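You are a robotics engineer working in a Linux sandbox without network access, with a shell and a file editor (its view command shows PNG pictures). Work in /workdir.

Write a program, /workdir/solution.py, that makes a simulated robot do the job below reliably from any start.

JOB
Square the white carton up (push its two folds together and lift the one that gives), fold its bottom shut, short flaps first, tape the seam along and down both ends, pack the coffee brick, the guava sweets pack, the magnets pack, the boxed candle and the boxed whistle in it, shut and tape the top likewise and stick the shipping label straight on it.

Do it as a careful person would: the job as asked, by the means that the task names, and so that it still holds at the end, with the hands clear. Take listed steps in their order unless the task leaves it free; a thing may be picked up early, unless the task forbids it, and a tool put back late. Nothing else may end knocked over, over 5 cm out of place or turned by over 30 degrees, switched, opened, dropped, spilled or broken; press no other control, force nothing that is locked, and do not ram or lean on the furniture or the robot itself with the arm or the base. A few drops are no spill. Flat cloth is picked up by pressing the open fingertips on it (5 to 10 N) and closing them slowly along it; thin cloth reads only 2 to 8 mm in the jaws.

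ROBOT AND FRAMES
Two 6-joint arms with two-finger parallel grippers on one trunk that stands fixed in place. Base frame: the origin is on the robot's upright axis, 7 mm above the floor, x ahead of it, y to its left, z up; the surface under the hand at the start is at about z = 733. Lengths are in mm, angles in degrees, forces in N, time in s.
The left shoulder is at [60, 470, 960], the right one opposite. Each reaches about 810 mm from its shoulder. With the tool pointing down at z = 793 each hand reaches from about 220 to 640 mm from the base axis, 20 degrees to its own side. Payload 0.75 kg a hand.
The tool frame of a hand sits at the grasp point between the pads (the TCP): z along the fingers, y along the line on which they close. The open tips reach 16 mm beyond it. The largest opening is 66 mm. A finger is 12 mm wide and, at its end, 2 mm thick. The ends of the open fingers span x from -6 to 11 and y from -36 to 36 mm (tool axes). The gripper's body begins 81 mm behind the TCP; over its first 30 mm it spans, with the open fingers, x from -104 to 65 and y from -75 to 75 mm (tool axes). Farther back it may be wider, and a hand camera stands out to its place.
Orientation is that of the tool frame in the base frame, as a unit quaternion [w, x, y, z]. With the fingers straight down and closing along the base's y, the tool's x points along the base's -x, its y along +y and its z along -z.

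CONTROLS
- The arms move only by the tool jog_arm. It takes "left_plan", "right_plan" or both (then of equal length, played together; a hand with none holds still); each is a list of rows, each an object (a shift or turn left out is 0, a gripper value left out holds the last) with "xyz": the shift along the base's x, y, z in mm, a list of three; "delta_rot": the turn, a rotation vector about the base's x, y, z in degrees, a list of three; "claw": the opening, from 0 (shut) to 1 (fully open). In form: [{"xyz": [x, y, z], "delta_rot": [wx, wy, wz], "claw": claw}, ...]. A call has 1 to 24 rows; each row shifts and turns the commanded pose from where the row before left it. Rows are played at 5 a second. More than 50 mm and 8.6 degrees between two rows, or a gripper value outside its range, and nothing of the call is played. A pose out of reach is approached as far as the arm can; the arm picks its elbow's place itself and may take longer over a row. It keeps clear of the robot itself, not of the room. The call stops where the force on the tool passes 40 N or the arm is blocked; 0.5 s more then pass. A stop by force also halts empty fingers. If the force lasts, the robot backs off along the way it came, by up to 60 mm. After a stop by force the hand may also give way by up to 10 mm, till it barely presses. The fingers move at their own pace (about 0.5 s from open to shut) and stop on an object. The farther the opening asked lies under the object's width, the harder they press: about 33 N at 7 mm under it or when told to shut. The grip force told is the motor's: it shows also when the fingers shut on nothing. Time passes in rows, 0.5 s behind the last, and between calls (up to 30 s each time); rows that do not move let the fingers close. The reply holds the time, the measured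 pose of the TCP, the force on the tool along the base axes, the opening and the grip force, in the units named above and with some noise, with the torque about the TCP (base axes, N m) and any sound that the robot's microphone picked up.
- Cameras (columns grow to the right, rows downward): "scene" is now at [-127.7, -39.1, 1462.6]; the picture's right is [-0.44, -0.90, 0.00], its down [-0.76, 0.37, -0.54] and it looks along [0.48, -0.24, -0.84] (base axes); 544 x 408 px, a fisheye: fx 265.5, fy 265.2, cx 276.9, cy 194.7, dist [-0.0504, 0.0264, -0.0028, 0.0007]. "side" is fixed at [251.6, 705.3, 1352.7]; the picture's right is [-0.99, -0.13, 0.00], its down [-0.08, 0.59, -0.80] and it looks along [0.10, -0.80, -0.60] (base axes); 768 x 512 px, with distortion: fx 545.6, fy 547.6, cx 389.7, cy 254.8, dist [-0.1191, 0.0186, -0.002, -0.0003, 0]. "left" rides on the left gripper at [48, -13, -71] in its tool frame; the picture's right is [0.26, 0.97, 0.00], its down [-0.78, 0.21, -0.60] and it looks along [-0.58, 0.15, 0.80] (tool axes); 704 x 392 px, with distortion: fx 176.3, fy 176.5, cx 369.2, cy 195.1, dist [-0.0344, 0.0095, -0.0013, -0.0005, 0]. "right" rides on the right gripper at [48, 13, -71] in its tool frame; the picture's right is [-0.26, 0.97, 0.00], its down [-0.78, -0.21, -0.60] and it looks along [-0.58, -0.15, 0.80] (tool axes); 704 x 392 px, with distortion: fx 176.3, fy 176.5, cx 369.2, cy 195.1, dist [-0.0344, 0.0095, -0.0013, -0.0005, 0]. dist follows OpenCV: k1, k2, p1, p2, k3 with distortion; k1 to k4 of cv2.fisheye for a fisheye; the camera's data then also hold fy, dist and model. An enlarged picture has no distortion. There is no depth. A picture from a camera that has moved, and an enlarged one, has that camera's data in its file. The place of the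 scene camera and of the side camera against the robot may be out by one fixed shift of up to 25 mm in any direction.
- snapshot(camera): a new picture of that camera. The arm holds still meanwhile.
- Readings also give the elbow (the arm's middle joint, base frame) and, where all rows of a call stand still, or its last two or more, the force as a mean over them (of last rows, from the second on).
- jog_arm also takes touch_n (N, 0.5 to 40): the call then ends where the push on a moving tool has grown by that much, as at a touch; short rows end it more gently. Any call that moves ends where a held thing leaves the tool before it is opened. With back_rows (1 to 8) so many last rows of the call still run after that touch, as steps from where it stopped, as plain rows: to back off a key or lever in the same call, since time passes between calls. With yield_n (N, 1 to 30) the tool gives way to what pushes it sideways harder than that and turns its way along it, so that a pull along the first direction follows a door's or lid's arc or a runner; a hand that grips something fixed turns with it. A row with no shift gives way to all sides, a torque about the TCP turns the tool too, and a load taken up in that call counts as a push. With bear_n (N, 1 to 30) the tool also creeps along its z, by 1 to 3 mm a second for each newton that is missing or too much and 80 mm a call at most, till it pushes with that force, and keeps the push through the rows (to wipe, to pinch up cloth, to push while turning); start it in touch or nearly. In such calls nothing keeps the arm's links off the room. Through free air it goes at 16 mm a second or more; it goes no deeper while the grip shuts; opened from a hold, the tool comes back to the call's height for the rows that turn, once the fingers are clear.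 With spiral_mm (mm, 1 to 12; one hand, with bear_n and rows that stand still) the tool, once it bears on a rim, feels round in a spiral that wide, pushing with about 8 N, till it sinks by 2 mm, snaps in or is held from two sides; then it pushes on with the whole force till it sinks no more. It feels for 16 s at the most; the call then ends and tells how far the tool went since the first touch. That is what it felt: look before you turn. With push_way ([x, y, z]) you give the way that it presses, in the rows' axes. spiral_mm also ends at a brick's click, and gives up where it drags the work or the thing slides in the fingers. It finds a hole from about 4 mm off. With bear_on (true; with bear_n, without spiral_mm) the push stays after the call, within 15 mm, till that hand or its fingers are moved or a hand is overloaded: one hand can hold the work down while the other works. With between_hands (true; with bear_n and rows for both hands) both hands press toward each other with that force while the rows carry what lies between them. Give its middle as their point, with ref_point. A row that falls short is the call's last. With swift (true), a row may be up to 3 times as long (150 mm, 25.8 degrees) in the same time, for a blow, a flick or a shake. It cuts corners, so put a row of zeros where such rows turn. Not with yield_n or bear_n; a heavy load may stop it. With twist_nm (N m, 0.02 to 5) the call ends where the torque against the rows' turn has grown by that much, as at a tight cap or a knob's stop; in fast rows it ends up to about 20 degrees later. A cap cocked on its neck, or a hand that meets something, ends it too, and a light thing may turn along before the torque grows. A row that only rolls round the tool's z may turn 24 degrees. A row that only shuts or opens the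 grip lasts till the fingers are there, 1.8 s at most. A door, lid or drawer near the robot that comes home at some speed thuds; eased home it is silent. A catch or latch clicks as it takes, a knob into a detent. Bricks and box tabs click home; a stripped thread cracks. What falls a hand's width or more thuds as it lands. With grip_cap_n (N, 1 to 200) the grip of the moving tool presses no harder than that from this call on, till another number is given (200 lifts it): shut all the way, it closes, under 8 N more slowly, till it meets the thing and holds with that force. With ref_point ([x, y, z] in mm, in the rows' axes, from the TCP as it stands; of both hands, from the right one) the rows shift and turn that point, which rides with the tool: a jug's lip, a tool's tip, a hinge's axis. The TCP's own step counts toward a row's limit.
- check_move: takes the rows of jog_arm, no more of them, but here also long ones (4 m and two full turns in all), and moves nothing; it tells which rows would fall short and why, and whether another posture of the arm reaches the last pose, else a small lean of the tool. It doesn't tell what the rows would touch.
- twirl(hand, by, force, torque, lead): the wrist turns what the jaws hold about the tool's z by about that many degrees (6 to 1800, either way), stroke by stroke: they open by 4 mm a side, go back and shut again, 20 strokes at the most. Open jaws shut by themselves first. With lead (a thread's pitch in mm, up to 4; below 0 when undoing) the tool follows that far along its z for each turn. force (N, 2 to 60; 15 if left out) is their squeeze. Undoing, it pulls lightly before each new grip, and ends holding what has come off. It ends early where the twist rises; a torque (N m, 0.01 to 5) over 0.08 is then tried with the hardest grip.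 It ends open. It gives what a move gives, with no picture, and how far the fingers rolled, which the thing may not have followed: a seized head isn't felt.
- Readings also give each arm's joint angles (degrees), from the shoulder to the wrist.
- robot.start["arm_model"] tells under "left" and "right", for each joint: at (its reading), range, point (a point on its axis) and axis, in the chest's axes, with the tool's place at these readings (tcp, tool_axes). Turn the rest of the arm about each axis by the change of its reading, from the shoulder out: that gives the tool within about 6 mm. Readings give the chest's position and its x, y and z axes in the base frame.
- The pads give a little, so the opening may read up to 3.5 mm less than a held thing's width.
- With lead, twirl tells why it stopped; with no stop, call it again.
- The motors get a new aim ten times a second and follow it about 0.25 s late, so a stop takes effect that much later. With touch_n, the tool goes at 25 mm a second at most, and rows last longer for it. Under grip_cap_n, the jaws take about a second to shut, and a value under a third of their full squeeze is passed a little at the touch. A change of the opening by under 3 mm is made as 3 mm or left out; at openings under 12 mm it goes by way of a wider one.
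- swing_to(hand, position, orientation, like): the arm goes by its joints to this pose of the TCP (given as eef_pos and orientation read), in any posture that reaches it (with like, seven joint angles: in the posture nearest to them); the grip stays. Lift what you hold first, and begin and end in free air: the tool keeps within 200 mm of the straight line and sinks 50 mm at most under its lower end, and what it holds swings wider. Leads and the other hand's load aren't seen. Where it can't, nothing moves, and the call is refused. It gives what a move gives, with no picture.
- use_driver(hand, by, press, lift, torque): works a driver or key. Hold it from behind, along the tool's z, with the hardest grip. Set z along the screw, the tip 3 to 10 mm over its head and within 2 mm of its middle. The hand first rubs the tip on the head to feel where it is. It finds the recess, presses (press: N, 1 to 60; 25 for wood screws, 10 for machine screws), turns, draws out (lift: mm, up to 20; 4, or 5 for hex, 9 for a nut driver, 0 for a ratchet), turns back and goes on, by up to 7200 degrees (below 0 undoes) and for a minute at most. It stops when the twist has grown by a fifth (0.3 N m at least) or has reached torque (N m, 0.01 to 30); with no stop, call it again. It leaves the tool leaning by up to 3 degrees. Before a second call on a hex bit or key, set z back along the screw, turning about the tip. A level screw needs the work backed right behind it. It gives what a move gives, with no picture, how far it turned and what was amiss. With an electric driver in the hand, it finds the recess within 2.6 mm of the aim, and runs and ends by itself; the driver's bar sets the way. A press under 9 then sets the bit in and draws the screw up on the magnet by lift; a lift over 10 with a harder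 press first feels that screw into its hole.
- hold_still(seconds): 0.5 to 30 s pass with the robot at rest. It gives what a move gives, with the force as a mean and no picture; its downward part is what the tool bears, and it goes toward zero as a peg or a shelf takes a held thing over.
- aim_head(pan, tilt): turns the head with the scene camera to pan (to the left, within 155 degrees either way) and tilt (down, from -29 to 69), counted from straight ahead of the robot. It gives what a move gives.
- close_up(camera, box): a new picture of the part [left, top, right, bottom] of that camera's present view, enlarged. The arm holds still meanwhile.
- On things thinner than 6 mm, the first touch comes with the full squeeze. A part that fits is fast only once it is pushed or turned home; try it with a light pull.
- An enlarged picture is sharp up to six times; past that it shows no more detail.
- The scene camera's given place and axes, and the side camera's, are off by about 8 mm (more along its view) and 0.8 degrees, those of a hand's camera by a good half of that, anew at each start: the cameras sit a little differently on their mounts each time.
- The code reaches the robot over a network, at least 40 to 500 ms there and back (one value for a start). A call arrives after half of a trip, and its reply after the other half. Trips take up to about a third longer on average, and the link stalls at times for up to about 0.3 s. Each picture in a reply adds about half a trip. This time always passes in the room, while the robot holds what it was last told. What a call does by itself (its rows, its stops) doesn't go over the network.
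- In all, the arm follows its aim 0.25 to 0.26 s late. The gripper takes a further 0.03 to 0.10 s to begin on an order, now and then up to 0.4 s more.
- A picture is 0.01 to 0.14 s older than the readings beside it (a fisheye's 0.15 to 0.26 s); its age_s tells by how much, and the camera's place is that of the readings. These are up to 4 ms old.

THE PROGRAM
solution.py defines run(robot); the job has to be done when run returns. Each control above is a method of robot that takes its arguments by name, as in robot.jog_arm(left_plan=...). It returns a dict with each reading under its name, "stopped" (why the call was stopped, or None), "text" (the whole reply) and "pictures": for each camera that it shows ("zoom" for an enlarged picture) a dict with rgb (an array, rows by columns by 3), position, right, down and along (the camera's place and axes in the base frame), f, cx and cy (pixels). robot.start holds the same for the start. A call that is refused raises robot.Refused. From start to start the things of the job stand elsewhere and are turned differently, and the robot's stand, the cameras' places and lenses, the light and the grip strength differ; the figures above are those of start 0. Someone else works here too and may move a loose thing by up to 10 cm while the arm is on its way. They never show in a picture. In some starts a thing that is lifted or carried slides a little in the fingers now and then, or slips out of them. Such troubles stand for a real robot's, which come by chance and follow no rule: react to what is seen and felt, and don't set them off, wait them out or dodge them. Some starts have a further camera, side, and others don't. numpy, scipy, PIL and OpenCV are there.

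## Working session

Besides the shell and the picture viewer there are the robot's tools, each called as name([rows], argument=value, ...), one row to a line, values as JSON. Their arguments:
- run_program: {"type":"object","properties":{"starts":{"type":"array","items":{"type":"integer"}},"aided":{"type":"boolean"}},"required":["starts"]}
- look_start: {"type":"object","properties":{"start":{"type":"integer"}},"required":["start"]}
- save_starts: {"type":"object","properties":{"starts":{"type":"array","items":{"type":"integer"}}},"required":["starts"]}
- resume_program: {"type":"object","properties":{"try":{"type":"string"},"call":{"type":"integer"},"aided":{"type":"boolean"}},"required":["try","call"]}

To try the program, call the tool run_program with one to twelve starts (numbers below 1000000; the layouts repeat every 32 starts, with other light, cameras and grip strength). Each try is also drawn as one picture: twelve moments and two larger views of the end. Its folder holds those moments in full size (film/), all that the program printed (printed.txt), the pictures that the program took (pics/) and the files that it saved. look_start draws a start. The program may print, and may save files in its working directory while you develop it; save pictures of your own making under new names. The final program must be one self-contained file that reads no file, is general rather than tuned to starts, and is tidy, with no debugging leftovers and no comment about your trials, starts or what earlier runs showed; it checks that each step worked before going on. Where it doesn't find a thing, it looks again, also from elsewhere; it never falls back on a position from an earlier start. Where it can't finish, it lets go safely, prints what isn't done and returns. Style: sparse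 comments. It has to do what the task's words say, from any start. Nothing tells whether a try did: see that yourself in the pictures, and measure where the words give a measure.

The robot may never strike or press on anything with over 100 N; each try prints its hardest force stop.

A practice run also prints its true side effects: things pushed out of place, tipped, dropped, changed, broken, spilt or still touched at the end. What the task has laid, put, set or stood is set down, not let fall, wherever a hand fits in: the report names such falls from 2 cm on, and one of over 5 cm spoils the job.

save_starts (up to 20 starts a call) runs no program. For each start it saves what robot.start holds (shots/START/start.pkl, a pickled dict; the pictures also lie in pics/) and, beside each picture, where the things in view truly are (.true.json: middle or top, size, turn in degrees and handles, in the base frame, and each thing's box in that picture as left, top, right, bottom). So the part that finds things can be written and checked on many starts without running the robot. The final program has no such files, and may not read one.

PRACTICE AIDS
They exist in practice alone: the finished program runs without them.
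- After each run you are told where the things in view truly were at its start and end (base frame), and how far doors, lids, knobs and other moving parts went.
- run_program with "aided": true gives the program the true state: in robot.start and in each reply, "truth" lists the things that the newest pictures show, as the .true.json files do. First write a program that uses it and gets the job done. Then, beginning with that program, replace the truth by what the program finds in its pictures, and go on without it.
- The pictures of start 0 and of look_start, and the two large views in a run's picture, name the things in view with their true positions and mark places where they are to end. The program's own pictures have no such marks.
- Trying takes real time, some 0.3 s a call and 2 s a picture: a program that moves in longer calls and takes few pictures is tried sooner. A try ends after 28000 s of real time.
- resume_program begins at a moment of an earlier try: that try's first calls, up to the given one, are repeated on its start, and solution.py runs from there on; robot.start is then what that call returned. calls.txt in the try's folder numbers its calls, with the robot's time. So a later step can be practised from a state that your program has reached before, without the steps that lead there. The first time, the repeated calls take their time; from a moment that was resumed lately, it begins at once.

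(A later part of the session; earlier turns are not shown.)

View /workdir/runs/003_start0/film.png

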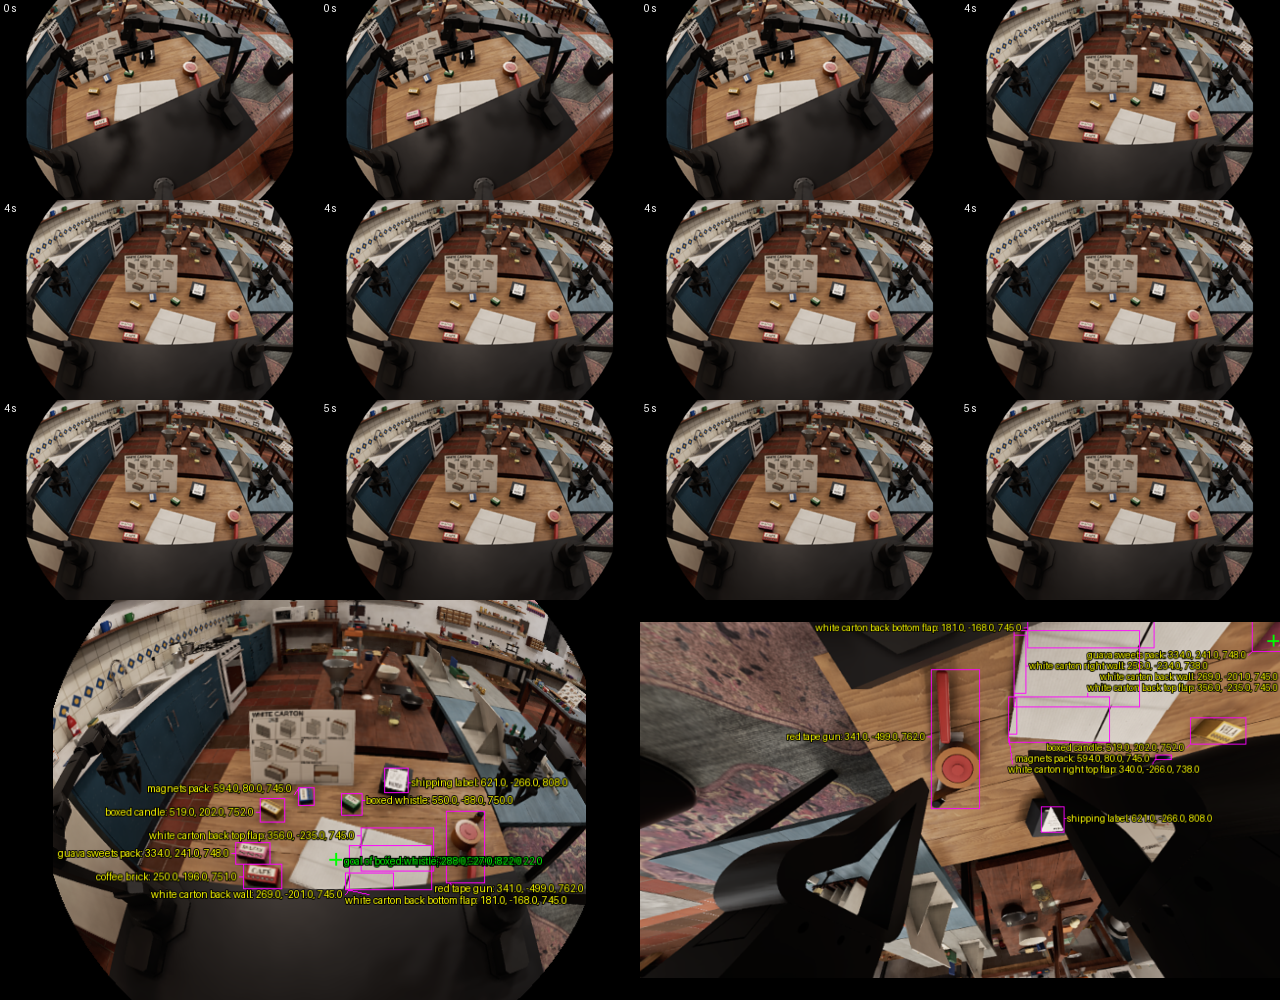

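View /workdir/runs/003_start0/pics/007_zoom.png

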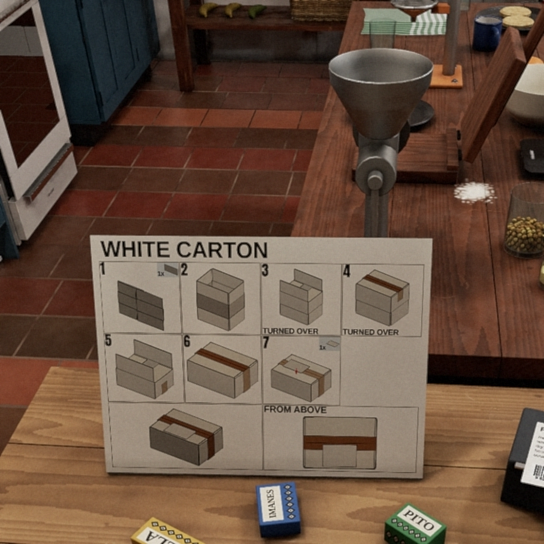

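View /workdir/runs/003_start0/pics/001_zoom.png

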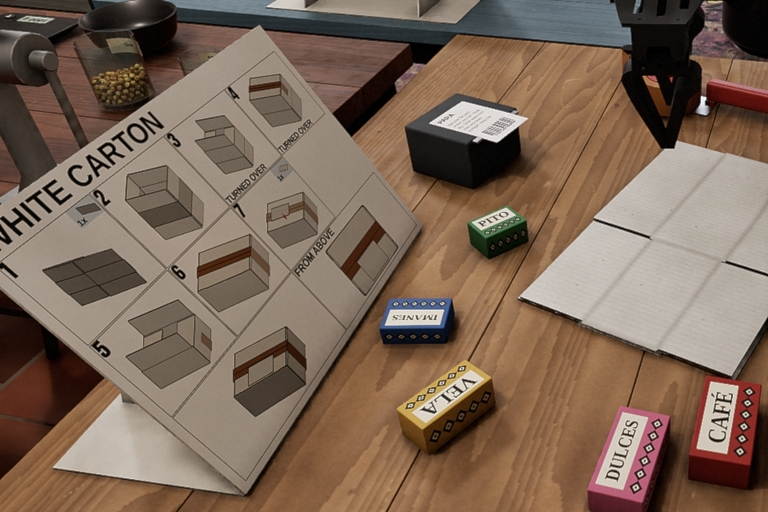

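View /workdir/runs/003_start0/pics/009_side.png

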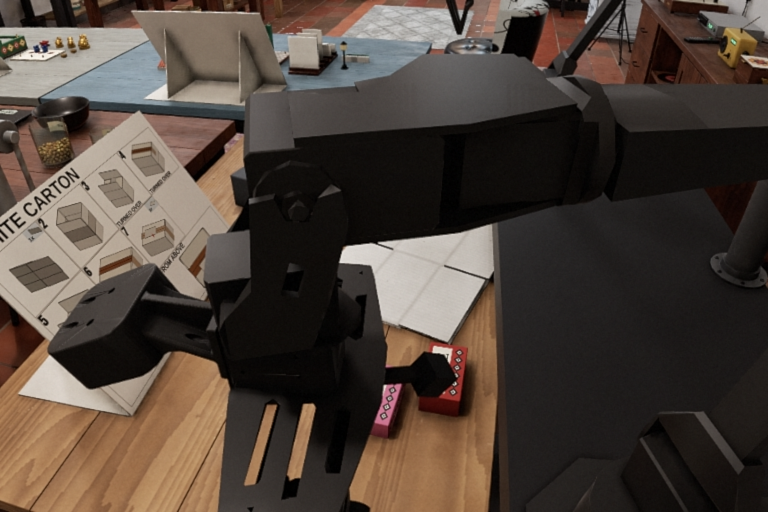

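```bash
cd /workdir; cat > solution.py <<'E'
import numpy as np, json, cv2
from scipy.spatial.transform import Rotation as Ro
def Rq(q): return Ro.from_quat([q[1],q[2],q[3],q[0]]).as_matrix()
def proj(p,X):
    X=np.atleast_2d(np.array(X,float))-p['position']
    c=np.stack([X@p['right'],X@p['down'],X@p['along']],1)
    K=np.array([[p['f'],0,p['cx']],[0,p.get('fy',p['f']),p['cy']],[0,0,1.]])
    if p.get('model')=='fisheye':
        return cv2.fisheye.projectPoints(c[None],np.zeros(3),np.zeros(3),K,np.array(p['dist'],float))[0][0]
    return cv2.projectPoints(c,np.zeros(3),np.zeros(3),K,np.array(p.get('dist',np.zeros(5)),float))[0][:,0]
def run(robot):
    st=[robot.start]
    def go(h,p,R=None):
        s=st[0]; p0=np.array(s[h+'_eef_pos']); R0=Rq(s[h+'_orientation'])
        d=np.array(p)-p0; w=np.zeros(3) if R is None else Ro.from_matrix(R@R0.T).as_rotvec(degrees=True)
        n=int(max(np.linalg.norm(d)/40,np.linalg.norm(w)/8))+1
        st[0]=robot.jog_arm(**{h+'_plan':[{'xyz':list(d/n),'delta_rot':list(w/n)}]*n})
        print(h,p,st[0][h+'_eef_pos'],st[0]['stopped'])
    def zoom(cam,X,k):
        p=robot.snapshot(camera=cam)['pictures'][cam]
        u,v=proj(p,X)[0]; H,W=p['rgb'].shape[:2]
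        w,h=W/k/2,H/k/2
        if cam!='side': h=w
        u=np.clip(u,w,W-w); v=np.clip(v,h,H-h)
        robot.close_up(camera=cam,box=[int(u-w),int(v-h),int(u+w),int(v+h)])
    D=np.diag([-1.,1,-1])
    rz=lambda a: Ro.from_euler('z',a,degrees=True).as_matrix()
    ry=lambda a: Ro.from_euler('y',a,degrees=True).as_matrix()
    rx=lambda a: Ro.from_euler('x',a,degrees=True).as_matrix()
    go('left',[300,300,1150])
    go('right',[420,-200,1150])
    robot.aim_head(pan=-45,tilt=48)
    zoom('scene',[341,-499,762],4.5)
    robot.aim_head(pan=0,tilt=45)
    zoom('side',[341,-499,762],5)
    go('right',[470,-530,900])
    zoom('scene',[790,60,880],4.3)
    zoom('right',[400,-520,762],3.5)
    go('right',[400,-400,870],rz(-110)@ry(-20)@D)
    zoom('right',[400,-520,762],3.)
    go('right',[380,-620,870],rz(70)@ry(-20)@D)
    zoom('right',[400,-520,762],3.)
    go('right',[330,-420,880],rz(70)@ry(-20)@D)
    zoom('right',[260,-330,740],3.)
    go('right',[560,-250,880],D)
    zoom('right',[621,-266,808],3.)
    go('left',[560,100,950],ry(-60)@D)
    zoom('left',[790,60,880],2.)
E
```

```text
(no output)
```

run_program(starts=[0], aided=true)

```text
start 0: the program ran to its end; ended at 26 s after 28 calls; force stops 0; side effects: none; picture: runs/004_start0/film.png
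truly, at the start (base frame, mm): white carton middle [329.0, -43.0, 735.0], turned -111.0 degrees; coffee brick middle [250.0, 196.0, 751.0], turned -95.0 degrees; white carton inside top [288.0, -27.0, 822.0], turned -111.0 degrees; guava sweets pack middle [334.0, 241.0, 748.0], turned -98.0 degrees; magnets pack middle [594.0, 80.0, 745.0], turned 8.0 degrees; boxed candle middle [519.0, 202.0, 752.0], turned 58.0 degrees; boxed whistle middle [550.0, -88.0, 750.0], turned -132.0 degrees; shipping label middle [621.0, -266.0, 808.0], turned -109.0 degrees; white carton back wall middle [269.0, -201.0, 745.0], turned to 178.0 degrees (shut 90.0, open 0.0); white carton back bottom flap middle [181.0, -168.0, 745.0], turned to 0.0 degrees (shut 90.0, open 0.0); white carton left bottom flap middle [258.0, 22.0, 742.0], turned to 0.0 degrees (shut 90.0, open 0.0); white carton front bottom flap middle [242.0, -9.0, 735.0], turned to 0.0 degrees (shut 90.0, open 0.0); white carton left wall middle [342.0, -10.0, 742.0], turned to 2.0 degrees (shut 90.0, open 0.0); white carton back top flap middle [356.0, -235.0, 745.0], turned to 0.0 degrees (shut 90.0, open 0.0); white carton front top flap middle [417.0, -76.0, 735.0], turned to 0.0 degrees (shut 90.0, open 0.0); white carton left top flap middle [426.0, -42.0, 742.0], turned to 0.0 degrees (shut 90.0, open 0.0)
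truly, at the end (base frame, mm): white carton middle [329.0, -43.0, 735.0], turned -111.0 degrees; coffee brick middle [250.0, 196.0, 751.0], turned -95.0 degrees; white carton inside top [288.0, -27.0, 822.0], turned -111.0 degrees; guava sweets pack middle [334.0, 241.0, 748.0], turned -98.0 degrees; magnets pack middle [594.0, 80.0, 745.0], turned 8.0 degrees; boxed candle middle [519.0, 202.0, 752.0], turned 58.0 degrees; boxed whistle middle [550.0, -88.0, 750.0], turned -132.0 degrees; shipping label middle [621.0, -266.0, 808.0], turned -109.0 degrees; label feeder middle [646.0, -275.0, 771.0], turned -109.0 degrees; leaflet middle [759.0, 101.0, 866.0], turned -92.0 degrees; white carton back top flap middle [356.0, -235.0, 745.0], turned to 0.0 degrees (shut 90.0, open 0.0); white carton front top flap middle [417.0, -76.0, 735.0], turned to 0.0 degrees (shut 90.0, open 0.0); white carton left top flap middle [426.0, -42.0, 742.0], turned to 0.0 degrees (shut 90.0, open 0.0); white carton left wall middle [342.0, -10.0, 742.0], turned to 2.0 degrees (shut 90.0, open 0.0); white carton back wall middle [269.0, -201.0, 745.0], turned to 178.0 degrees (shut 90.0, open 0.0); red tape gun middle [341.0, -499.0, 762.0], turned -20.0 degrees
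truly, parts that move: white carton back wall turns from 90 (shut) to 0 (open) degrees: 178 at the start, 178 to 178 on the way, 178 at the end; white carton back bottom flap turns from 90 (shut) to 0 (open) degrees: 0 at the start, 0 to 0 on the way, 0 at the end; white carton left bottom flap turns from 90 (shut) to 0 (open) degrees: 0 at the start, 0 to 0 on the way, 0 at the end; white carton front bottom flap turns from 90 (shut) to 0 (open) degrees: 0 at the start, 0 to 0 on the way, 0 at the end; white carton left wall turns from 90 (shut) to 0 (open) degrees: 2 at the start, 2 to 2 on the way, 2 at the end; white carton back top flap turns from 90 (shut) to 0 (open) degrees: 0 at the start, 0 to 0 on the way, 0 at the end; white carton front top flap turns from 90 (shut) to 0 (open) degrees: 0 at the start, 0 to 0 on the way, 0 at the end; white carton left top flap turns from 90 (shut) to 0 (open) degrees: 0 at the start, 0 to 0 on the way, 0 at the end
left [300, 300, 1150] [302.2, 295.6, 1147.7] None
right [420, -200, 1150] [418.4, -197.4, 1152.0] None
right [470, -530, 900] [468.5, -532.0, 906.7] None
right [400, -400, 870] [399.6, -403.8, 865.3] None
right [380, -620, 870] [378.3, -613.9, 869.4] None
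right [330, -420, 880] [330.9, -425.2, 877.0] None
right [560, -250, 880] [558.3, -252.9, 881.2] None
left [560, 100, 950] [555.3, 106.9, 950.5] None
```

```bash
cd /workdir; cat > tools/mont.py <<'E'
import sys,glob,cv2,numpy as np,os
def mont(files,out,cols=3,w=520):
    ims=[]
    for f in files:
        im=cv2.imread(f) if isinstance(f,str) else f
        s=w/im.shape[1]; im=cv2.resize(im,None,fx=s,fy=s,interpolation=cv2.INTER_AREA if s<1 else cv2.INTER_CUBIC)
        if isinstance(f,str): cv2.putText(im,os.path.basename(f)[:-4],(4,16),0,0.5,(0,255,255),1)
        ims.append(im[:,:w])
    rows=[]
    for i in range(0,len(ims),cols):
        r=ims[i:i+cols]; h=max(x.shape[0] for x in r)
        row=np.zeros((h,w*cols,3),np.uint8)
        for j,x in enumerate(r): row[:x.shape[0],j*w:j*w+x.shape[1]]=x
        rows.append(row)
    cv2.imwrite(out,np.vstack(rows))
if __name__=='__main__':
    mont(sys.argv[3:],'/workdir/view/m.png',int(sys.argv[1]),int(sys.argv[2]))
E
ls runs/004_start0/pics/*zoom.png; cd runs/004_start0/pics; F=$(ls *zoom.png); python3 /workdir/tools/mont.py 3 600 $F
```

```text
runs/004_start0/pics/005_zoom.png
runs/004_start0/pics/008_zoom.png
runs/004_start0/pics/011_zoom.png
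runs/004_start0/pics/013_zoom.png
runs/004_start0/pics/016_zoom.png
runs/004_start0/pics/020_zoom.png
runs/004_start0/pics/023_zoom.png
runs/004_start0/pics/026_zoom.png
runs/004_start0/pics/030_zoom.png
```

View /workdir/view/m.png

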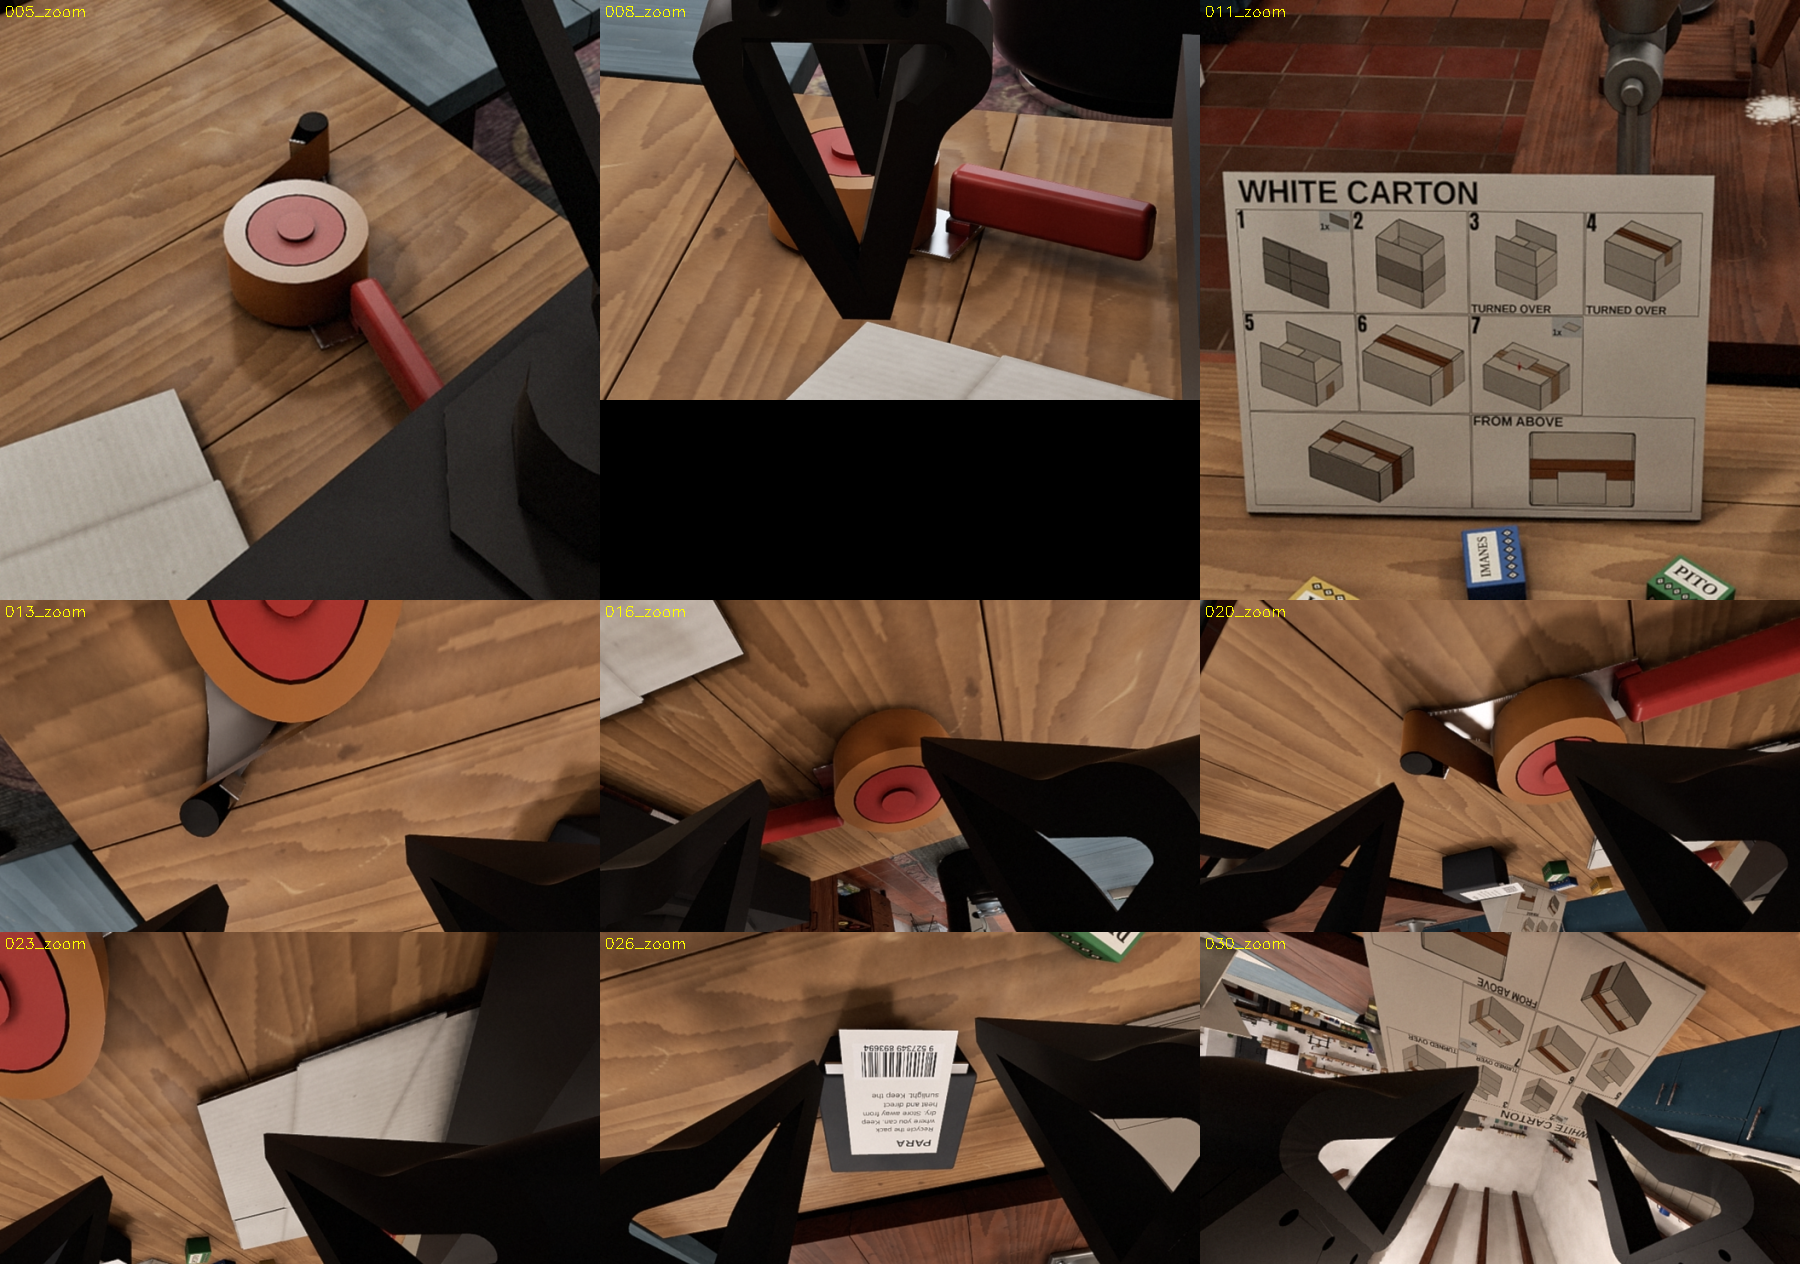

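```bash
cd /workdir; python3 tools/mont.py 4 480 $(for s in 1 2 3 4 6 9 12 14 18 24 26 28; do echo shots/$s/pics/000_side.png; done)
```

```text
(no output)
```

View /workdir/view/m.png

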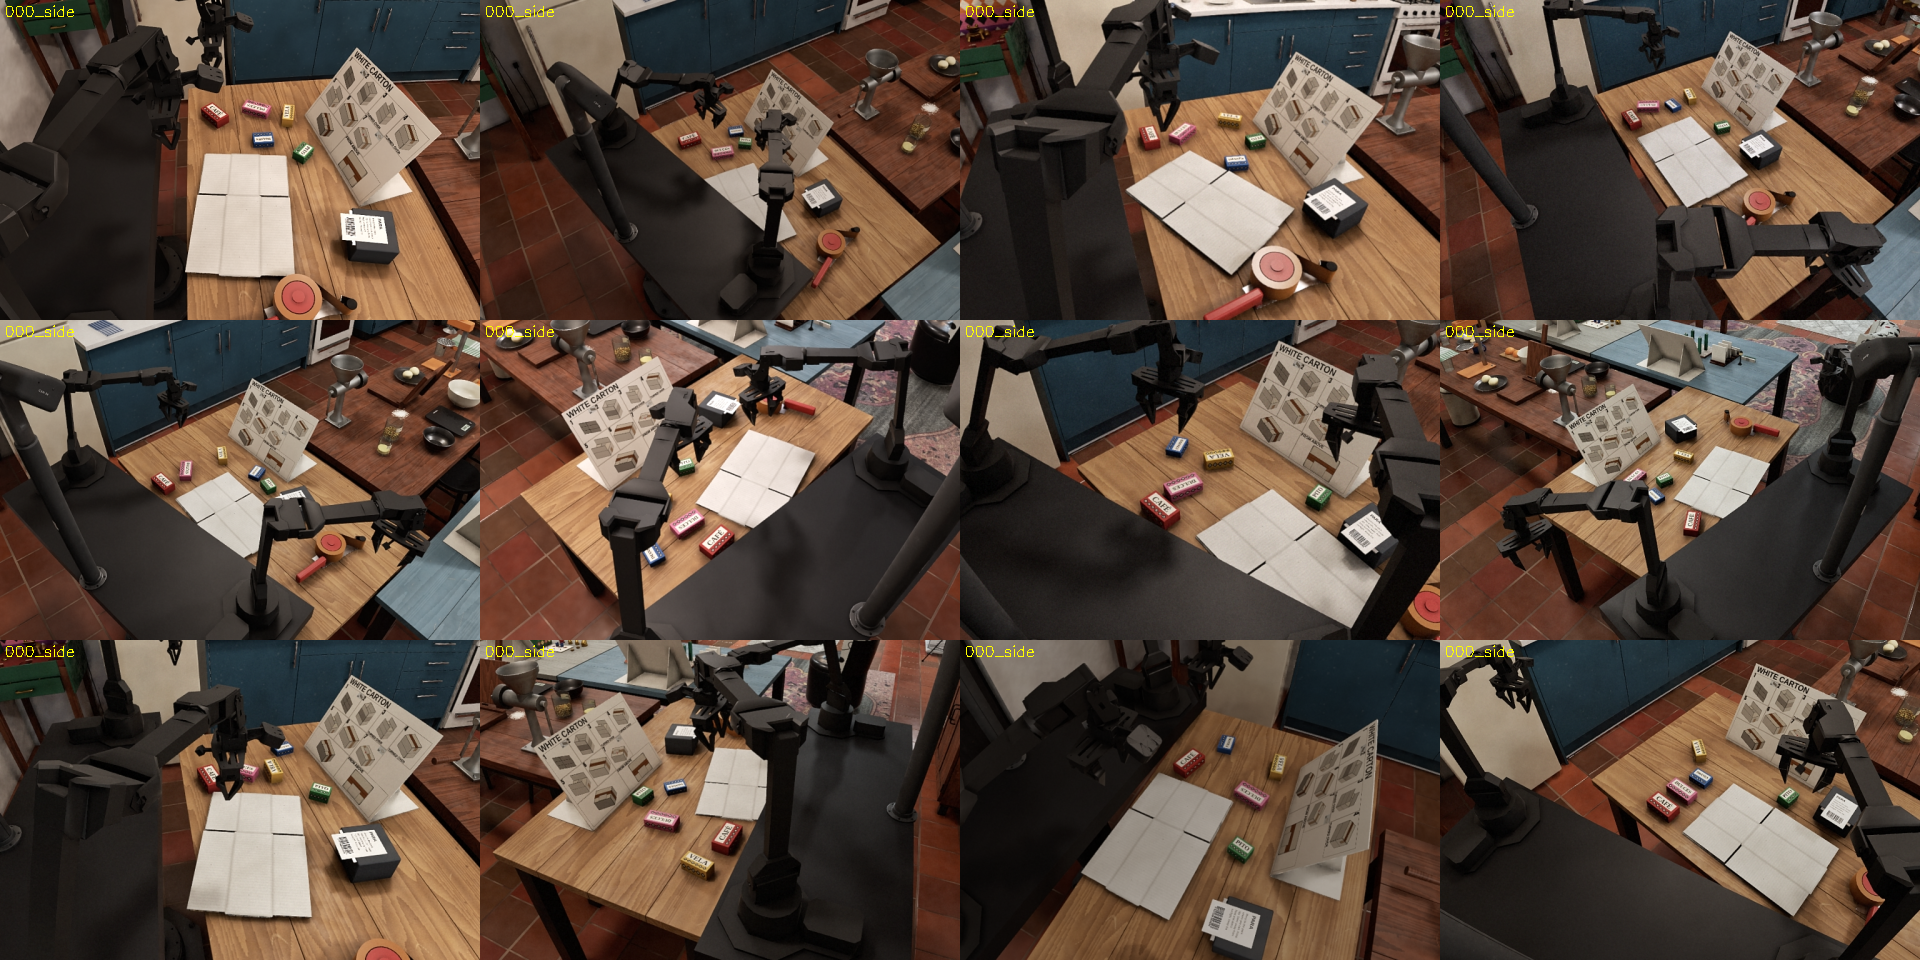

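```bash
cd /workdir; mkdir -p src exp; cat > exp/lib0.py <<'E'
import numpy as np, json, cv2, pickle, time
from scipy.spatial.transform import Rotation as Ro
np.set_printoptions(precision=1,suppress=True,linewidth=200)
A=lambda *a: np.array(a,float)
def Rq(q): return Ro.from_quat([q[1],q[2],q[3],q[0]]).as_matrix()
rz=lambda a: Ro.from_euler('z',a,degrees=True).as_matrix()
ry=lambda a: Ro.from_euler('y',a,degrees=True).as_matrix()
rx=lambda a: Ro.from_euler('x',a,degrees=True).as_matrix()
rv=lambda R: Ro.from_matrix(R).as_rotvec(degrees=True)
Rv=lambda w: Ro.from_rotvec(w,degrees=True).as_matrix()
D=np.diag([-1.,1,-1])
def proj(p,X):
    X=np.atleast_2d(np.array(X,float))-p['position']
    c=np.stack([X@p['right'],X@p['down'],X@p['along']],1)
    K=np.array([[p['f'],0,p['cx']],[0,p.get('fy',p['f']),p['cy']],[0,0,1.]])
    if p.get('model')=='fisheye':
        return cv2.fisheye.projectPoints(c[None],np.zeros(3),np.zeros(3),K,np.array(p['dist'],float))[0][0]
    return cv2.projectPoints(c,np.zeros(3),np.zeros(3),K,np.array(p.get('dist',np.zeros(5)),float))[0][:,0]
def fk(h,q):
    s=-1 if h=='left' else 1
    q1,q2,_,q4,q5,q6,q7=q
    R=rz(s*q1); e=A(60,-470*s,960)+R@ry(q2)@A(59.55,0,300)
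    R=R@ry(q2+q4); w=e+R@A(0,0,300); R=R@rz(s*q5)@ry(q6)@rz(s*q7)
    return w+R@A(0,0,199.7),R
E
cat > exp/e1.py <<'E'
def run(robot):
    s=robot.start
    P=np.array(s['right_eef_pos']); R=Rq(s['right_orientation'])
    def rep(r,tag):
        p=np.array(r['right_eef_pos']); Q=Rq(r['right_orientation']); pf,Rf=fk('right',r['right_joint angles'])
        print(tag,r['time_s'],'err',p-P,rv(Q@R.T),'F',r['right_force'],'fk',pf-p,rv(Rf@Q.T),r['stopped'],len(r.get('truth',[])))
    def go(p,Q=None,**k):
        nonlocal P,R
        d=np.array(p)-P; w=np.zeros(3) if Q is None else rv(Q@R.T)
        n=int(max(np.linalg.norm(d)/30,np.linalg.norm(w)/8))+1
        r=robot.jog_arm(right_plan=[{'xyz':list(d/n),'delta_rot':list(w/n)}]*n,**k)
        P=np.array(p,float); R=R if Q is None else Q
        rep(r,str(p)); return r
    def zoom(cam,X,k):
        p=robot.snapshot(camera=cam)['pictures'][cam]
        u,v=proj(p,X)[0]; H,W=p['rgb'].shape[:2]
        w,h=W/k/2,H/k/2
        u=np.clip(u,w,W-w); v=np.clip(v,h,H-h)
        robot.close_up(camera=cam,box=[int(u-w),int(v-h),int(u+w),int(v+h)])
    t0=time.time()
    robot.jog_arm(left_plan=[{'xyz':[0,30,0]}]*8)
    for i in range(3): go(P)
    for i in range(10): go(P+A(0,0,-2))
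    for i in range(10): go(P+A(0,0,2))
    for i in range(6): go(P+A(0,-2,0))
    for i in range(6): go(P+A(0,2,0))
    for p in ([400,-200,1000],[300,-300,900],[450,0,900],[450,-100,900]):
        go(p,D); rep(robot.hold_still(seconds=1),'still');rep(robot.hold_still(seconds=3),'still')
    print('real',time.time()-t0)
    go([450,-100,790])
    r=go([450,-100,730],touch_n=8); print(r['text'])
    go(P); go(P+A(0,0,-3)); go(P+A(0,0,-3)); go(P+A(0,0,-3)); r=go(P+A(0,0,-3))
    print([(t['name'],t.get('now')) for t in r['truth']])
    go(P+A(0,0,50)); go(P+A(0,0,100))
    sc=s['pictures']['side']; print(sc['position'])
    c=A(420,-180,1000); v=sc['position']-c; v/=np.linalg.norm(v)
    z=A(1,0,0); z=z-v*(z@v); z/=np.linalg.norm(z)
    Q=np.stack([np.cross(-v,z),-v,z],1)
    r=go(c+z*60,Q); zoom('side',c,3)
    Q=np.stack([-v,np.cross(z,-v),z],1)
    r=go(c+z*60,Q); zoom('side',c,3)
    robot.jog_arm(right_plan=[{'claw':0}]*3);  zoom('side',c,3)
    print('real',time.time()-t0)
E
cat exp/lib0.py exp/e1.py > solution.py
```

```text
(no output)
```

run_program(starts=[1], aided=true)

```text
start 1: the program ran to its end; ended at 76 s after 66 calls; force stops 0; side effects: none; picture: runs/005_start1/film.png
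truly, at the start (base frame, mm): white carton middle [433.0, -7.0, 745.0], turned -100.0 degrees; coffee brick middle [365.0, 309.0, 761.0], turned -56.0 degrees; white carton inside top [389.0, 1.0, 831.0], turned -100.0 degrees; guava sweets pack middle [524.0, 325.0, 758.0], turned 149.0 degrees; magnets pack middle [521.0, 165.0, 755.0], turned 177.0 degrees; boxed candle middle [633.0, 269.0, 762.0], turned 73.0 degrees; boxed whistle middle [641.0, 83.0, 760.0], turned -138.0 degrees; shipping label middle [708.0, -240.0, 818.0], turned -105.0 degrees; white carton back bottom flap middle [311.0, -158.0, 754.0], turned to 0.0 degrees (shut 90.0, open 0.0); white carton left bottom flap middle [350.0, 43.0, 752.0], turned to 0.0 degrees (shut 90.0, open 0.0); white carton right bottom flap middle [309.0, -193.0, 748.0], turned to -0.0 degrees (shut 90.0, open 0.0); white carton left wall middle [438.0, 28.0, 752.0], turned to 2.0 degrees (shut 90.0, open 0.0); white carton front bottom flap middle [340.0, 9.0, 745.0], turned to 0.0 degrees (shut 90.0, open 0.0); white carton back wall middle [404.0, -174.0, 754.0], turned to 178.0 degrees (shut 90.0, open 0.0); white carton right wall middle [398.0, -209.0, 748.0], turned to 2.0 degrees (shut 90.0, open 0.0); white carton left top flap middle [527.0, 13.0, 752.0], turned to 0.0 degrees (shut 90.0, open 0.0)
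truly, at the end (base frame, mm): white carton middle [431.0, -8.0, 745.0], turned -100.0 degrees; coffee brick middle [365.0, 309.0, 761.0], turned -56.0 degrees; white carton inside top [387.0, 0.0, 831.0], turned -100.0 degrees; guava sweets pack middle [524.0, 325.0, 758.0], turned 149.0 degrees; magnets pack middle [521.0, 165.0, 755.0], turned 177.0 degrees; boxed candle middle [633.0, 269.0, 762.0], turned 73.0 degrees; boxed whistle middle [641.0, 83.0, 760.0], turned -138.0 degrees; shipping label middle [708.0, -240.0, 818.0], turned -105.0 degrees; white carton back top flap middle [495.0, -191.0, 754.0], turned to 0.0 degrees (shut 90.0, open 0.0); white carton back wall middle [403.0, -175.0, 754.0], turned to 178.0 degrees (shut 90.0, open 0.0); white carton right top flap middle [485.0, -225.0, 748.0], turned to -0.0 degrees (shut 90.0, open 0.0); white carton right wall middle [397.0, -210.0, 748.0], turned to 2.0 degrees (shut 90.0, open 0.0); white carton back bottom flap middle [310.0, -159.0, 754.0], turned to 0.0 degrees (shut 90.0, open 0.0); red tape gun middle [473.0, -392.0, 772.0], turned 13.0 degrees; white carton right bottom flap middle [308.0, -195.0, 748.0], turned to -0.0 degrees (shut 90.0, open 0.0); white carton front top flap middle [524.0, -24.0, 745.0], turned to 0.0 degrees (shut 90.0, open 0.0)
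truly, parts that move: white carton back bottom flap turns from 90 (shut) to 0 (open) degrees: 0 at the start, 0 to 0 on the way, 0 at the end; white carton left bottom flap turns from 90 (shut) to 0 (open) degrees: 0 at the start, 0 to 0 on the way, 0 at the end; white carton right bottom flap turns from 90 (shut) to 0 (open) degrees: -0 at the start, -0 to -0 on the way, -0 at the end; white carton left wall turns from 90 (shut) to 0 (open) degrees: 2 at the start, 2 to 2 on the way, 2 at the end; white carton front bottom flap turns from 90 (shut) to 0 (open) degrees: 0 at the start, 0 to 0 on the way, 0 at the end; white carton back wall turns from 90 (shut) to 0 (open) degrees: 178 at the start, 178 to 178 on the way, 178 at the end; white carton right wall turns from 90 (shut) to 0 (open) degrees: 2 at the start, 2 to 2 on the way, 2 at the end; white carton left top flap turns from 90 (shut) to 0 (open) degrees: 0 at the start, 0 to 0 on the way, 0 at the end
0
left_gripper_force: 0.1
left_joint angles: [5.2, -8.4, 0.0, 103.2, 0.1, 86.7, 5.2]
left_elbow: [75.0, 468.9, 1264.9]
right_eef_pos: [441.2, -117.5, 774.9]
right_orientation: [0.004, -0.003, 1.0, 0.007]
right_force: [-4.4, -4.5, 0.3]
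right_wrist_torque: [0.12, -0.1, -0.01]
right_gripper_width: 66.0
right_gripper_force: 0.1
right_joint angles: [42.6, 46.0, 0.0, 74.2, 0.4, 59.0, 42.0]
right_elbow: [249.1, -296.0, 1126.1]
right joints allow a turn about the tool's z of: [130.0, -210.0]
chest position: [0.1, 0.0, 959.8]
chest axes: [[1.0, 0.0, 0.0], [0.0, 1.0, 0.0], [0.0, 0.0, 1.0]]
head pan, tilt: [9.9, 32.7]
stopped in row 2 (right hand): the force on the tool changed by as much as was asked; the commanded pose now lies on the row's line, as far along as the tool got
[ 450. -100.  730.] 62.0 err [ -8.8 -17.5  44.9] [ 0.8 -0.5  0.3] F [-3.8, -4.0, -0.5] fk [ 0.2 -0.2  0.1] [-0.   0.1  0.1] None 16
[ 450. -100.  727.] 62.8 err [ -8.8 -17.5  47.9] [ 0.8 -0.3  0.5] F [-1.1, -0.5, 1.0] fk [ 0.2 -0.2  0.1] [-0.  -0.  -0.1] None 16
[ 450. -100.  724.] 63.5 err [ -7.8 -16.7  51.2] [ 1.  -0.6  0.3] F [-1.4, -1.8, 2.0] fk [-0.  -0.3 -0.2] [-0.  -0.   0.1] None 16
[ 450. -100.  721.] 64.3 err [ -6.7 -15.4  53.8] [ 1.4 -1.   0.3] F [-0.6, -0.9, 2.3] fk [ 0.2 -0.4  0.2] [-0.   0.1  0.1] None 16
[ 450. -100.  718.] 65.0 err [ -5.8 -14.8  56.7] [ 1.6 -1.3  0.3] F [-0.7, -1.5, 4.6] fk [ 0.3 -0.   0.4] [-0.  0.  0.] None 16
[('white carton', None), ('coffee brick', None), ('white carton inside', None), ('guava sweets pack', None), ('magnets pack', None), ('boxed candle', None), ('boxed whistle', None), ('shipping label', None), ('white carton back wall', 178.0), ('white carton back top flap', 0.0), ('white carton right wall', 2.0), ('white carton right top flap', -0.0), ('white carton front top flap', 0.0), ('white carton back bottom flap', 0.0), ('white carton left wall', 2.0), ('white carton left top flap', 0.0)]
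[ 450. -100.  768.] 66.0 err [-12.4 -21.3  27.6] [-0.3  0.8  0.1] F [0.9, 0.3, -3.4] fk [-0.3 -0.1 -0.3] [-0.   0.1  0. ] None 16
[ 450. -100.  868.] 67.5 err [ -7.7 -18.5  27.1] [-0.5  0.9  0.1] F [-0.3, -0.2, -3.6] fk [-0.2 -0.  -0.4] [0.  0.  0.1] None 16
[ 372.9 -558.1 1509.6]
[ 479.8 -182.6 1003.6] 70.6 err [-2.6 -9.5 36.2] [-1.8  2.9  2.2] F [3.9, 5.4, -2.5] fk [-0.4  0.3 -0.5] [-0.1  0.1  0.1] None 16
[ 479.8 -182.6 1003.6] 73.8 err [ -4.1 -15.7  50. ] [-1.4 -1.6  0.6] F [-2.2, -4.9, 1.4] fk [-0.3  0.2 -0.6] [-0.1  0.1  0. ] None 16
real 49.70441222190857
```

```bash
cd /workdir; head -52 runs/005_start1/printed.txt | cut -c1-100; python3 tools/mont.py 2 768 runs/005_start1/pics/*zoom.png
```

```text
[ 272.3  -98.5 1073.6] 3.0 err [ 0.2  0.2 -0.1] [ 0.1  0.  -0. ] F [2.1, 4.2, 3.1] fk [-0.3  0.3  0.
[ 272.3  -98.5 1073.6] 3.7 err [ 0.2  0.2 -0.1] [ 0.1  0.  -0. ] F [1.7, 3.4, 2.1] fk [-0.3  0.3  0.
[ 272.3  -98.5 1073.6] 4.5 err [ 0.2  0.2 -0.1] [ 0.1  0.  -0. ] F [2.2, 4.2, 3.0] fk [-0.3  0.3  0.
[ 272.3  -98.5 1071.6] 5.2 err [0.  0.1 0.4] [ 0.1  0.  -0. ] F [3.2, 3.8, 2.9] fk [-0.1  0.2  0.4] 
[ 272.3  -98.5 1069.6] 6.0 err [ 0.4  0.5 -1.2] [0. 0. 0.] F [3.1, 4.0, 3.5] fk [-0.3  0.2  0.4] [0.
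[ 272.3  -98.5 1067.6] 6.8 err [-0.1  0.  -1.7] [-0.2  0.1  0. ] F [2.6, 4.7, 2.3] fk [-0.   0.3  0.
[ 272.3  -98.5 1065.6] 7.5 err [ 0.4  0.4 -1.8] [-0.1  0.1 -0. ] F [3.3, 4.1, 3.5] fk [-0.4  0.1  0.
[ 272.3  -98.5 1063.6] 8.4 err [ 0.   0.  -2.9] [-0.3  0.1  0. ] F [3.0, 4.6, 2.4] fk [-0.3  0.1  0.
[ 272.3  -98.5 1061.6] 9.2 err [ 0.4  1.  -1.9] [-0.1 -0.   0. ] F [2.8, 4.9, 3.5] fk [-0.3 -0.2  0.
[ 272.3  -98.5 1059.6] 9.9 err [ 0.6  1.1 -1.3] [-0.1 -0.   0. ] F [2.1, 3.5, 2.9] fk [-0.3  0.1  0.
[ 272.3  -98.5 1057.6] 10.7 err [ 0.3  0.7 -3.2] [-0.3  0.1  0. ] F [2.5, 5.4, 3.5] fk [-0.2  0.1  0
[ 272.3  -98.5 1055.6] 11.4 err [ 0.2  0.6 -2.8] [-0.3  0.1  0. ] F [3.6, 5.5, 3.1] fk [-0.   0.3  0
[ 272.3  -98.5 1053.6] 12.2 err [ 0.2  0.5 -4.4] [-0.5  0.2  0. ] F [2.9, 5.8, 2.8] fk [-0.3 -0.   0
[ 272.3  -98.5 1055.6] 13.0 err [ 0.2  0.4 -6.5] [-0.5  0.2  0. ] F [1.6, 2.4, -0.2] fk [-0.3  0.1  
[ 272.3  -98.5 1057.6] 13.7 err [-0.3 -0.3 -8.4] [-0.6  0.3  0. ] F [-1.0, -1.9, -3.0] fk [-0.3 -0.1
[ 272.3  -98.5 1059.6] 14.5 err [ 0.1 -0.1 -7. ] [-0.6  0.3  0. ] F [-1.3, -2.2, -3.5] fk [-0.4  0.1
[ 272.3  -98.5 1061.6] 15.2 err [ 0.1  0.3 -6.1] [-0.5  0.2  0. ] F [-1.7, -2.8, -3.2] fk [-0.3 -0.1
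[ 272.3  -98.5 1063.6] 16.0 err [ 0.   0.1 -6.5] [-0.5  0.2  0. ] F [-0.5, -3.2, -3.3] fk [-0.3 -0. 
[ 272.3  -98.5 1065.6] 16.8 err [ 0.   0.1 -4.7] [-0.3  0.1  0. ] F [-1.2, -3.1, -4.0] fk [-0.3  0. 
[ 272.3  -98.5 1067.6] 17.5 err [ 0.2  0.  -4.9] [-0.3  0.1  0. ] F [-1.9, -3.4, -4.1] fk [-0.5 -0. 
[ 272.3  -98.5 1069.6] 18.3 err [ 0.1  0.2 -4.2] [-0.2  0.1  0. ] F [-2.4, -4.6, -3.4] fk [-0.2  0.2
[ 272.3  -98.5 1071.6] 19.1 err [ 0.2  0.3 -3.6] [0. 0. 0.] F [-2.5, -4.1, -3.9] fk [-0.3  0.1  0.3]
[ 272.3  -98.5 1073.6] 19.8 err [ 0.   0.3 -3. ] [0. 0. 0.] F [-2.6, -4.0, -2.8] fk [-0.2 -0.1  0.3]
[ 272.3 -100.5 1073.6] 20.6 err [ 0.1  2.3 -2.7] [0. 0. 0.] F [2.0, 3.0, 0.9] fk [-0.2  0.1  0.5] [0
[ 272.3 -102.5 1073.6] 21.3 err [-0.4  3.3 -4.1] [-0.3  0.1  0. ] F [2.7, 5.7, 3.2] fk [-0.1  0.4  0
[ 272.3 -104.5 1073.6] 22.1 err [-0.5  3.6 -7.1] [-0.8  0.5  0. ] F [3.5, 6.9, 2.8] fk [-0.2  0.2  0
[ 272.3 -106.5 1073.6] 22.9 err [-0.6  4.  -8.1] [-1.   0.6  0. ] F [4.5, 6.9, 3.9] fk [-0.2  0.2 -0
[ 272.3 -108.5 1073.6] 23.6 err [-0.2  3.7 -8.4] [-0.9  0.6  0. ] F [4.8, 8.0, 3.5] fk [-0.2  0.3 -0
[ 272.3 -110.5 1073.6] 24.4 err [ 0.5  3.4 -8.4] [-0.9  0.6  0. ] F [3.9, 7.1, 2.0] fk [-0.6  0.2 -0
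[ 272.3 -108.5 1073.6] 25.2 err [ 0.5  1.3 -8.5] [-0.9  0.6  0. ] F [2.4, 4.1, 1.3] fk [-0.6  0.2  0
[ 272.3 -106.5 1073.6] 25.9 err [ 0.9  0.4 -6.4] [-0.7  0.3  0. ] F [-1.4, -2.0, -2.5] fk [-0.4  0.1
[ 272.3 -104.5 1073.6] 26.7 err [ 0.8 -0.8 -4.9] [-0.3  0.2  0. ] F [-1.0, -3.4, -3.6] fk [0.1 0.1 0
[ 272.3 -102.5 1073.6] 27.5 err [ 0.  -1.5 -1.7] [0. 0. 0.] F [-1.8, -3.9, -3.4] fk [-0.   0.1  0.2]
[ 272.3 -100.5 1073.6] 28.2 err [ 0.  -2.   0.9] [ 0.2 -0.1 -0. ] F [-3.7, -5.1, -3.5] fk [-0.1 -0.1
[ 272.3  -98.5 1073.6] 29.0 err [-0.4 -2.5  3.4] [ 0.6 -0.2 -0. ] F [-3.2, -6.4, -3.6] fk [-0.3  0.3
[400, -200, 1000] 31.0 err [-0.8 -0.3  6.6] [ 0.6 -0.3  0.1] F [1.2, 1.2, 2.4] fk [-0.4  0.1 -0. ] [
still 32.5 err [-0.8 -0.5  5.5] [ 0.6 -0.3  0.1] F [1.1, 0.9, 2.7] fk [ 0.2 -0.1  0. ] [0.  0.1 0.1]
still 36.1 err [-0.8 -0.5  5.5] [ 0.6 -0.3  0.1] F [1.2, 0.4, 3.3] fk [ 0.2 -0.1  0. ] [0.  0.1 0.1]
[300, -300, 900] 37.8 err [-4.2  0.1  0.3] [-0.1  0.8  0.1] F [4.8, 3.5, -0.9] fk [0.  0.6 0.1] [0.1
still 39.5 err [-5.  -0.7 -0.6] [-0.1  0.8  0.1] F [4.7, 4.2, 0.2] fk [-0.3 -0.1 -0.3] [-0.   0.1  0
still 43.1 err [-5.  -0.7 -0.6] [-0.1  0.8  0.1] F [4.4, 3.9, -0.9] fk [-0.3 -0.1 -0.3] [-0.   0.1  
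[450, 0, 900] 46.3 err [ -9.1 -19.4   0.1] [0.5 0.  0.1] F [-4.9, -5.8, -0.1] fk [-0.2  0.5  0.1] [0
still 47.8 err [ -9.1 -19.3  -0.1] [0.5 0.  0.1] F [-3.3, -5.0, 0.3] fk [-0.1  0.4  0.3] [0.1 0.  0.
still 51.4 err [ -9.1 -19.3  -0.1] [0.5 0.  0.1] F [-3.4, -5.7, -0.2] fk [-0.1  0.4  0.3] [0.1 0.  0
[450, -100, 900] 52.9 err [-11.3 -18.4 -17.1] [-1.   1.5  0. ] F [7.4, 7.7, -0.6] fk [-0.1  0.4 -0.5
still 54.4 err [-12.1 -19.2 -16.9] [-1.   1.5  0. ] F [8.4, 8.2, -0.3] fk [ 0.4 -0.3  0. ] [0. 0. 0.
still 58.0 err [-12.1 -19.2 -16.9] [-1.   1.5  0. ] F [7.8, 7.4, -0.6] fk [ 0.4 -0.3  0. ] [0. 0. 0.
real 34.15059208869934
[450, -100, 790] 59.3 err [ -8.9 -18.    4.6] [ 0.7 -0.3  0.1] F [0.7, 1.6, 1.6] fk [-0.   0.1 -0.2]
[450, -100, 730] 61.2 err [ -8.8 -17.5  44.9] [ 0.8 -0.5  0.3] F [-4.4, -4.5, 0.3] fk [ 0.2 -0.2  0.
time_s: 61.2
left_eef_pos: [367.3, 441.9, 1040.1]
```

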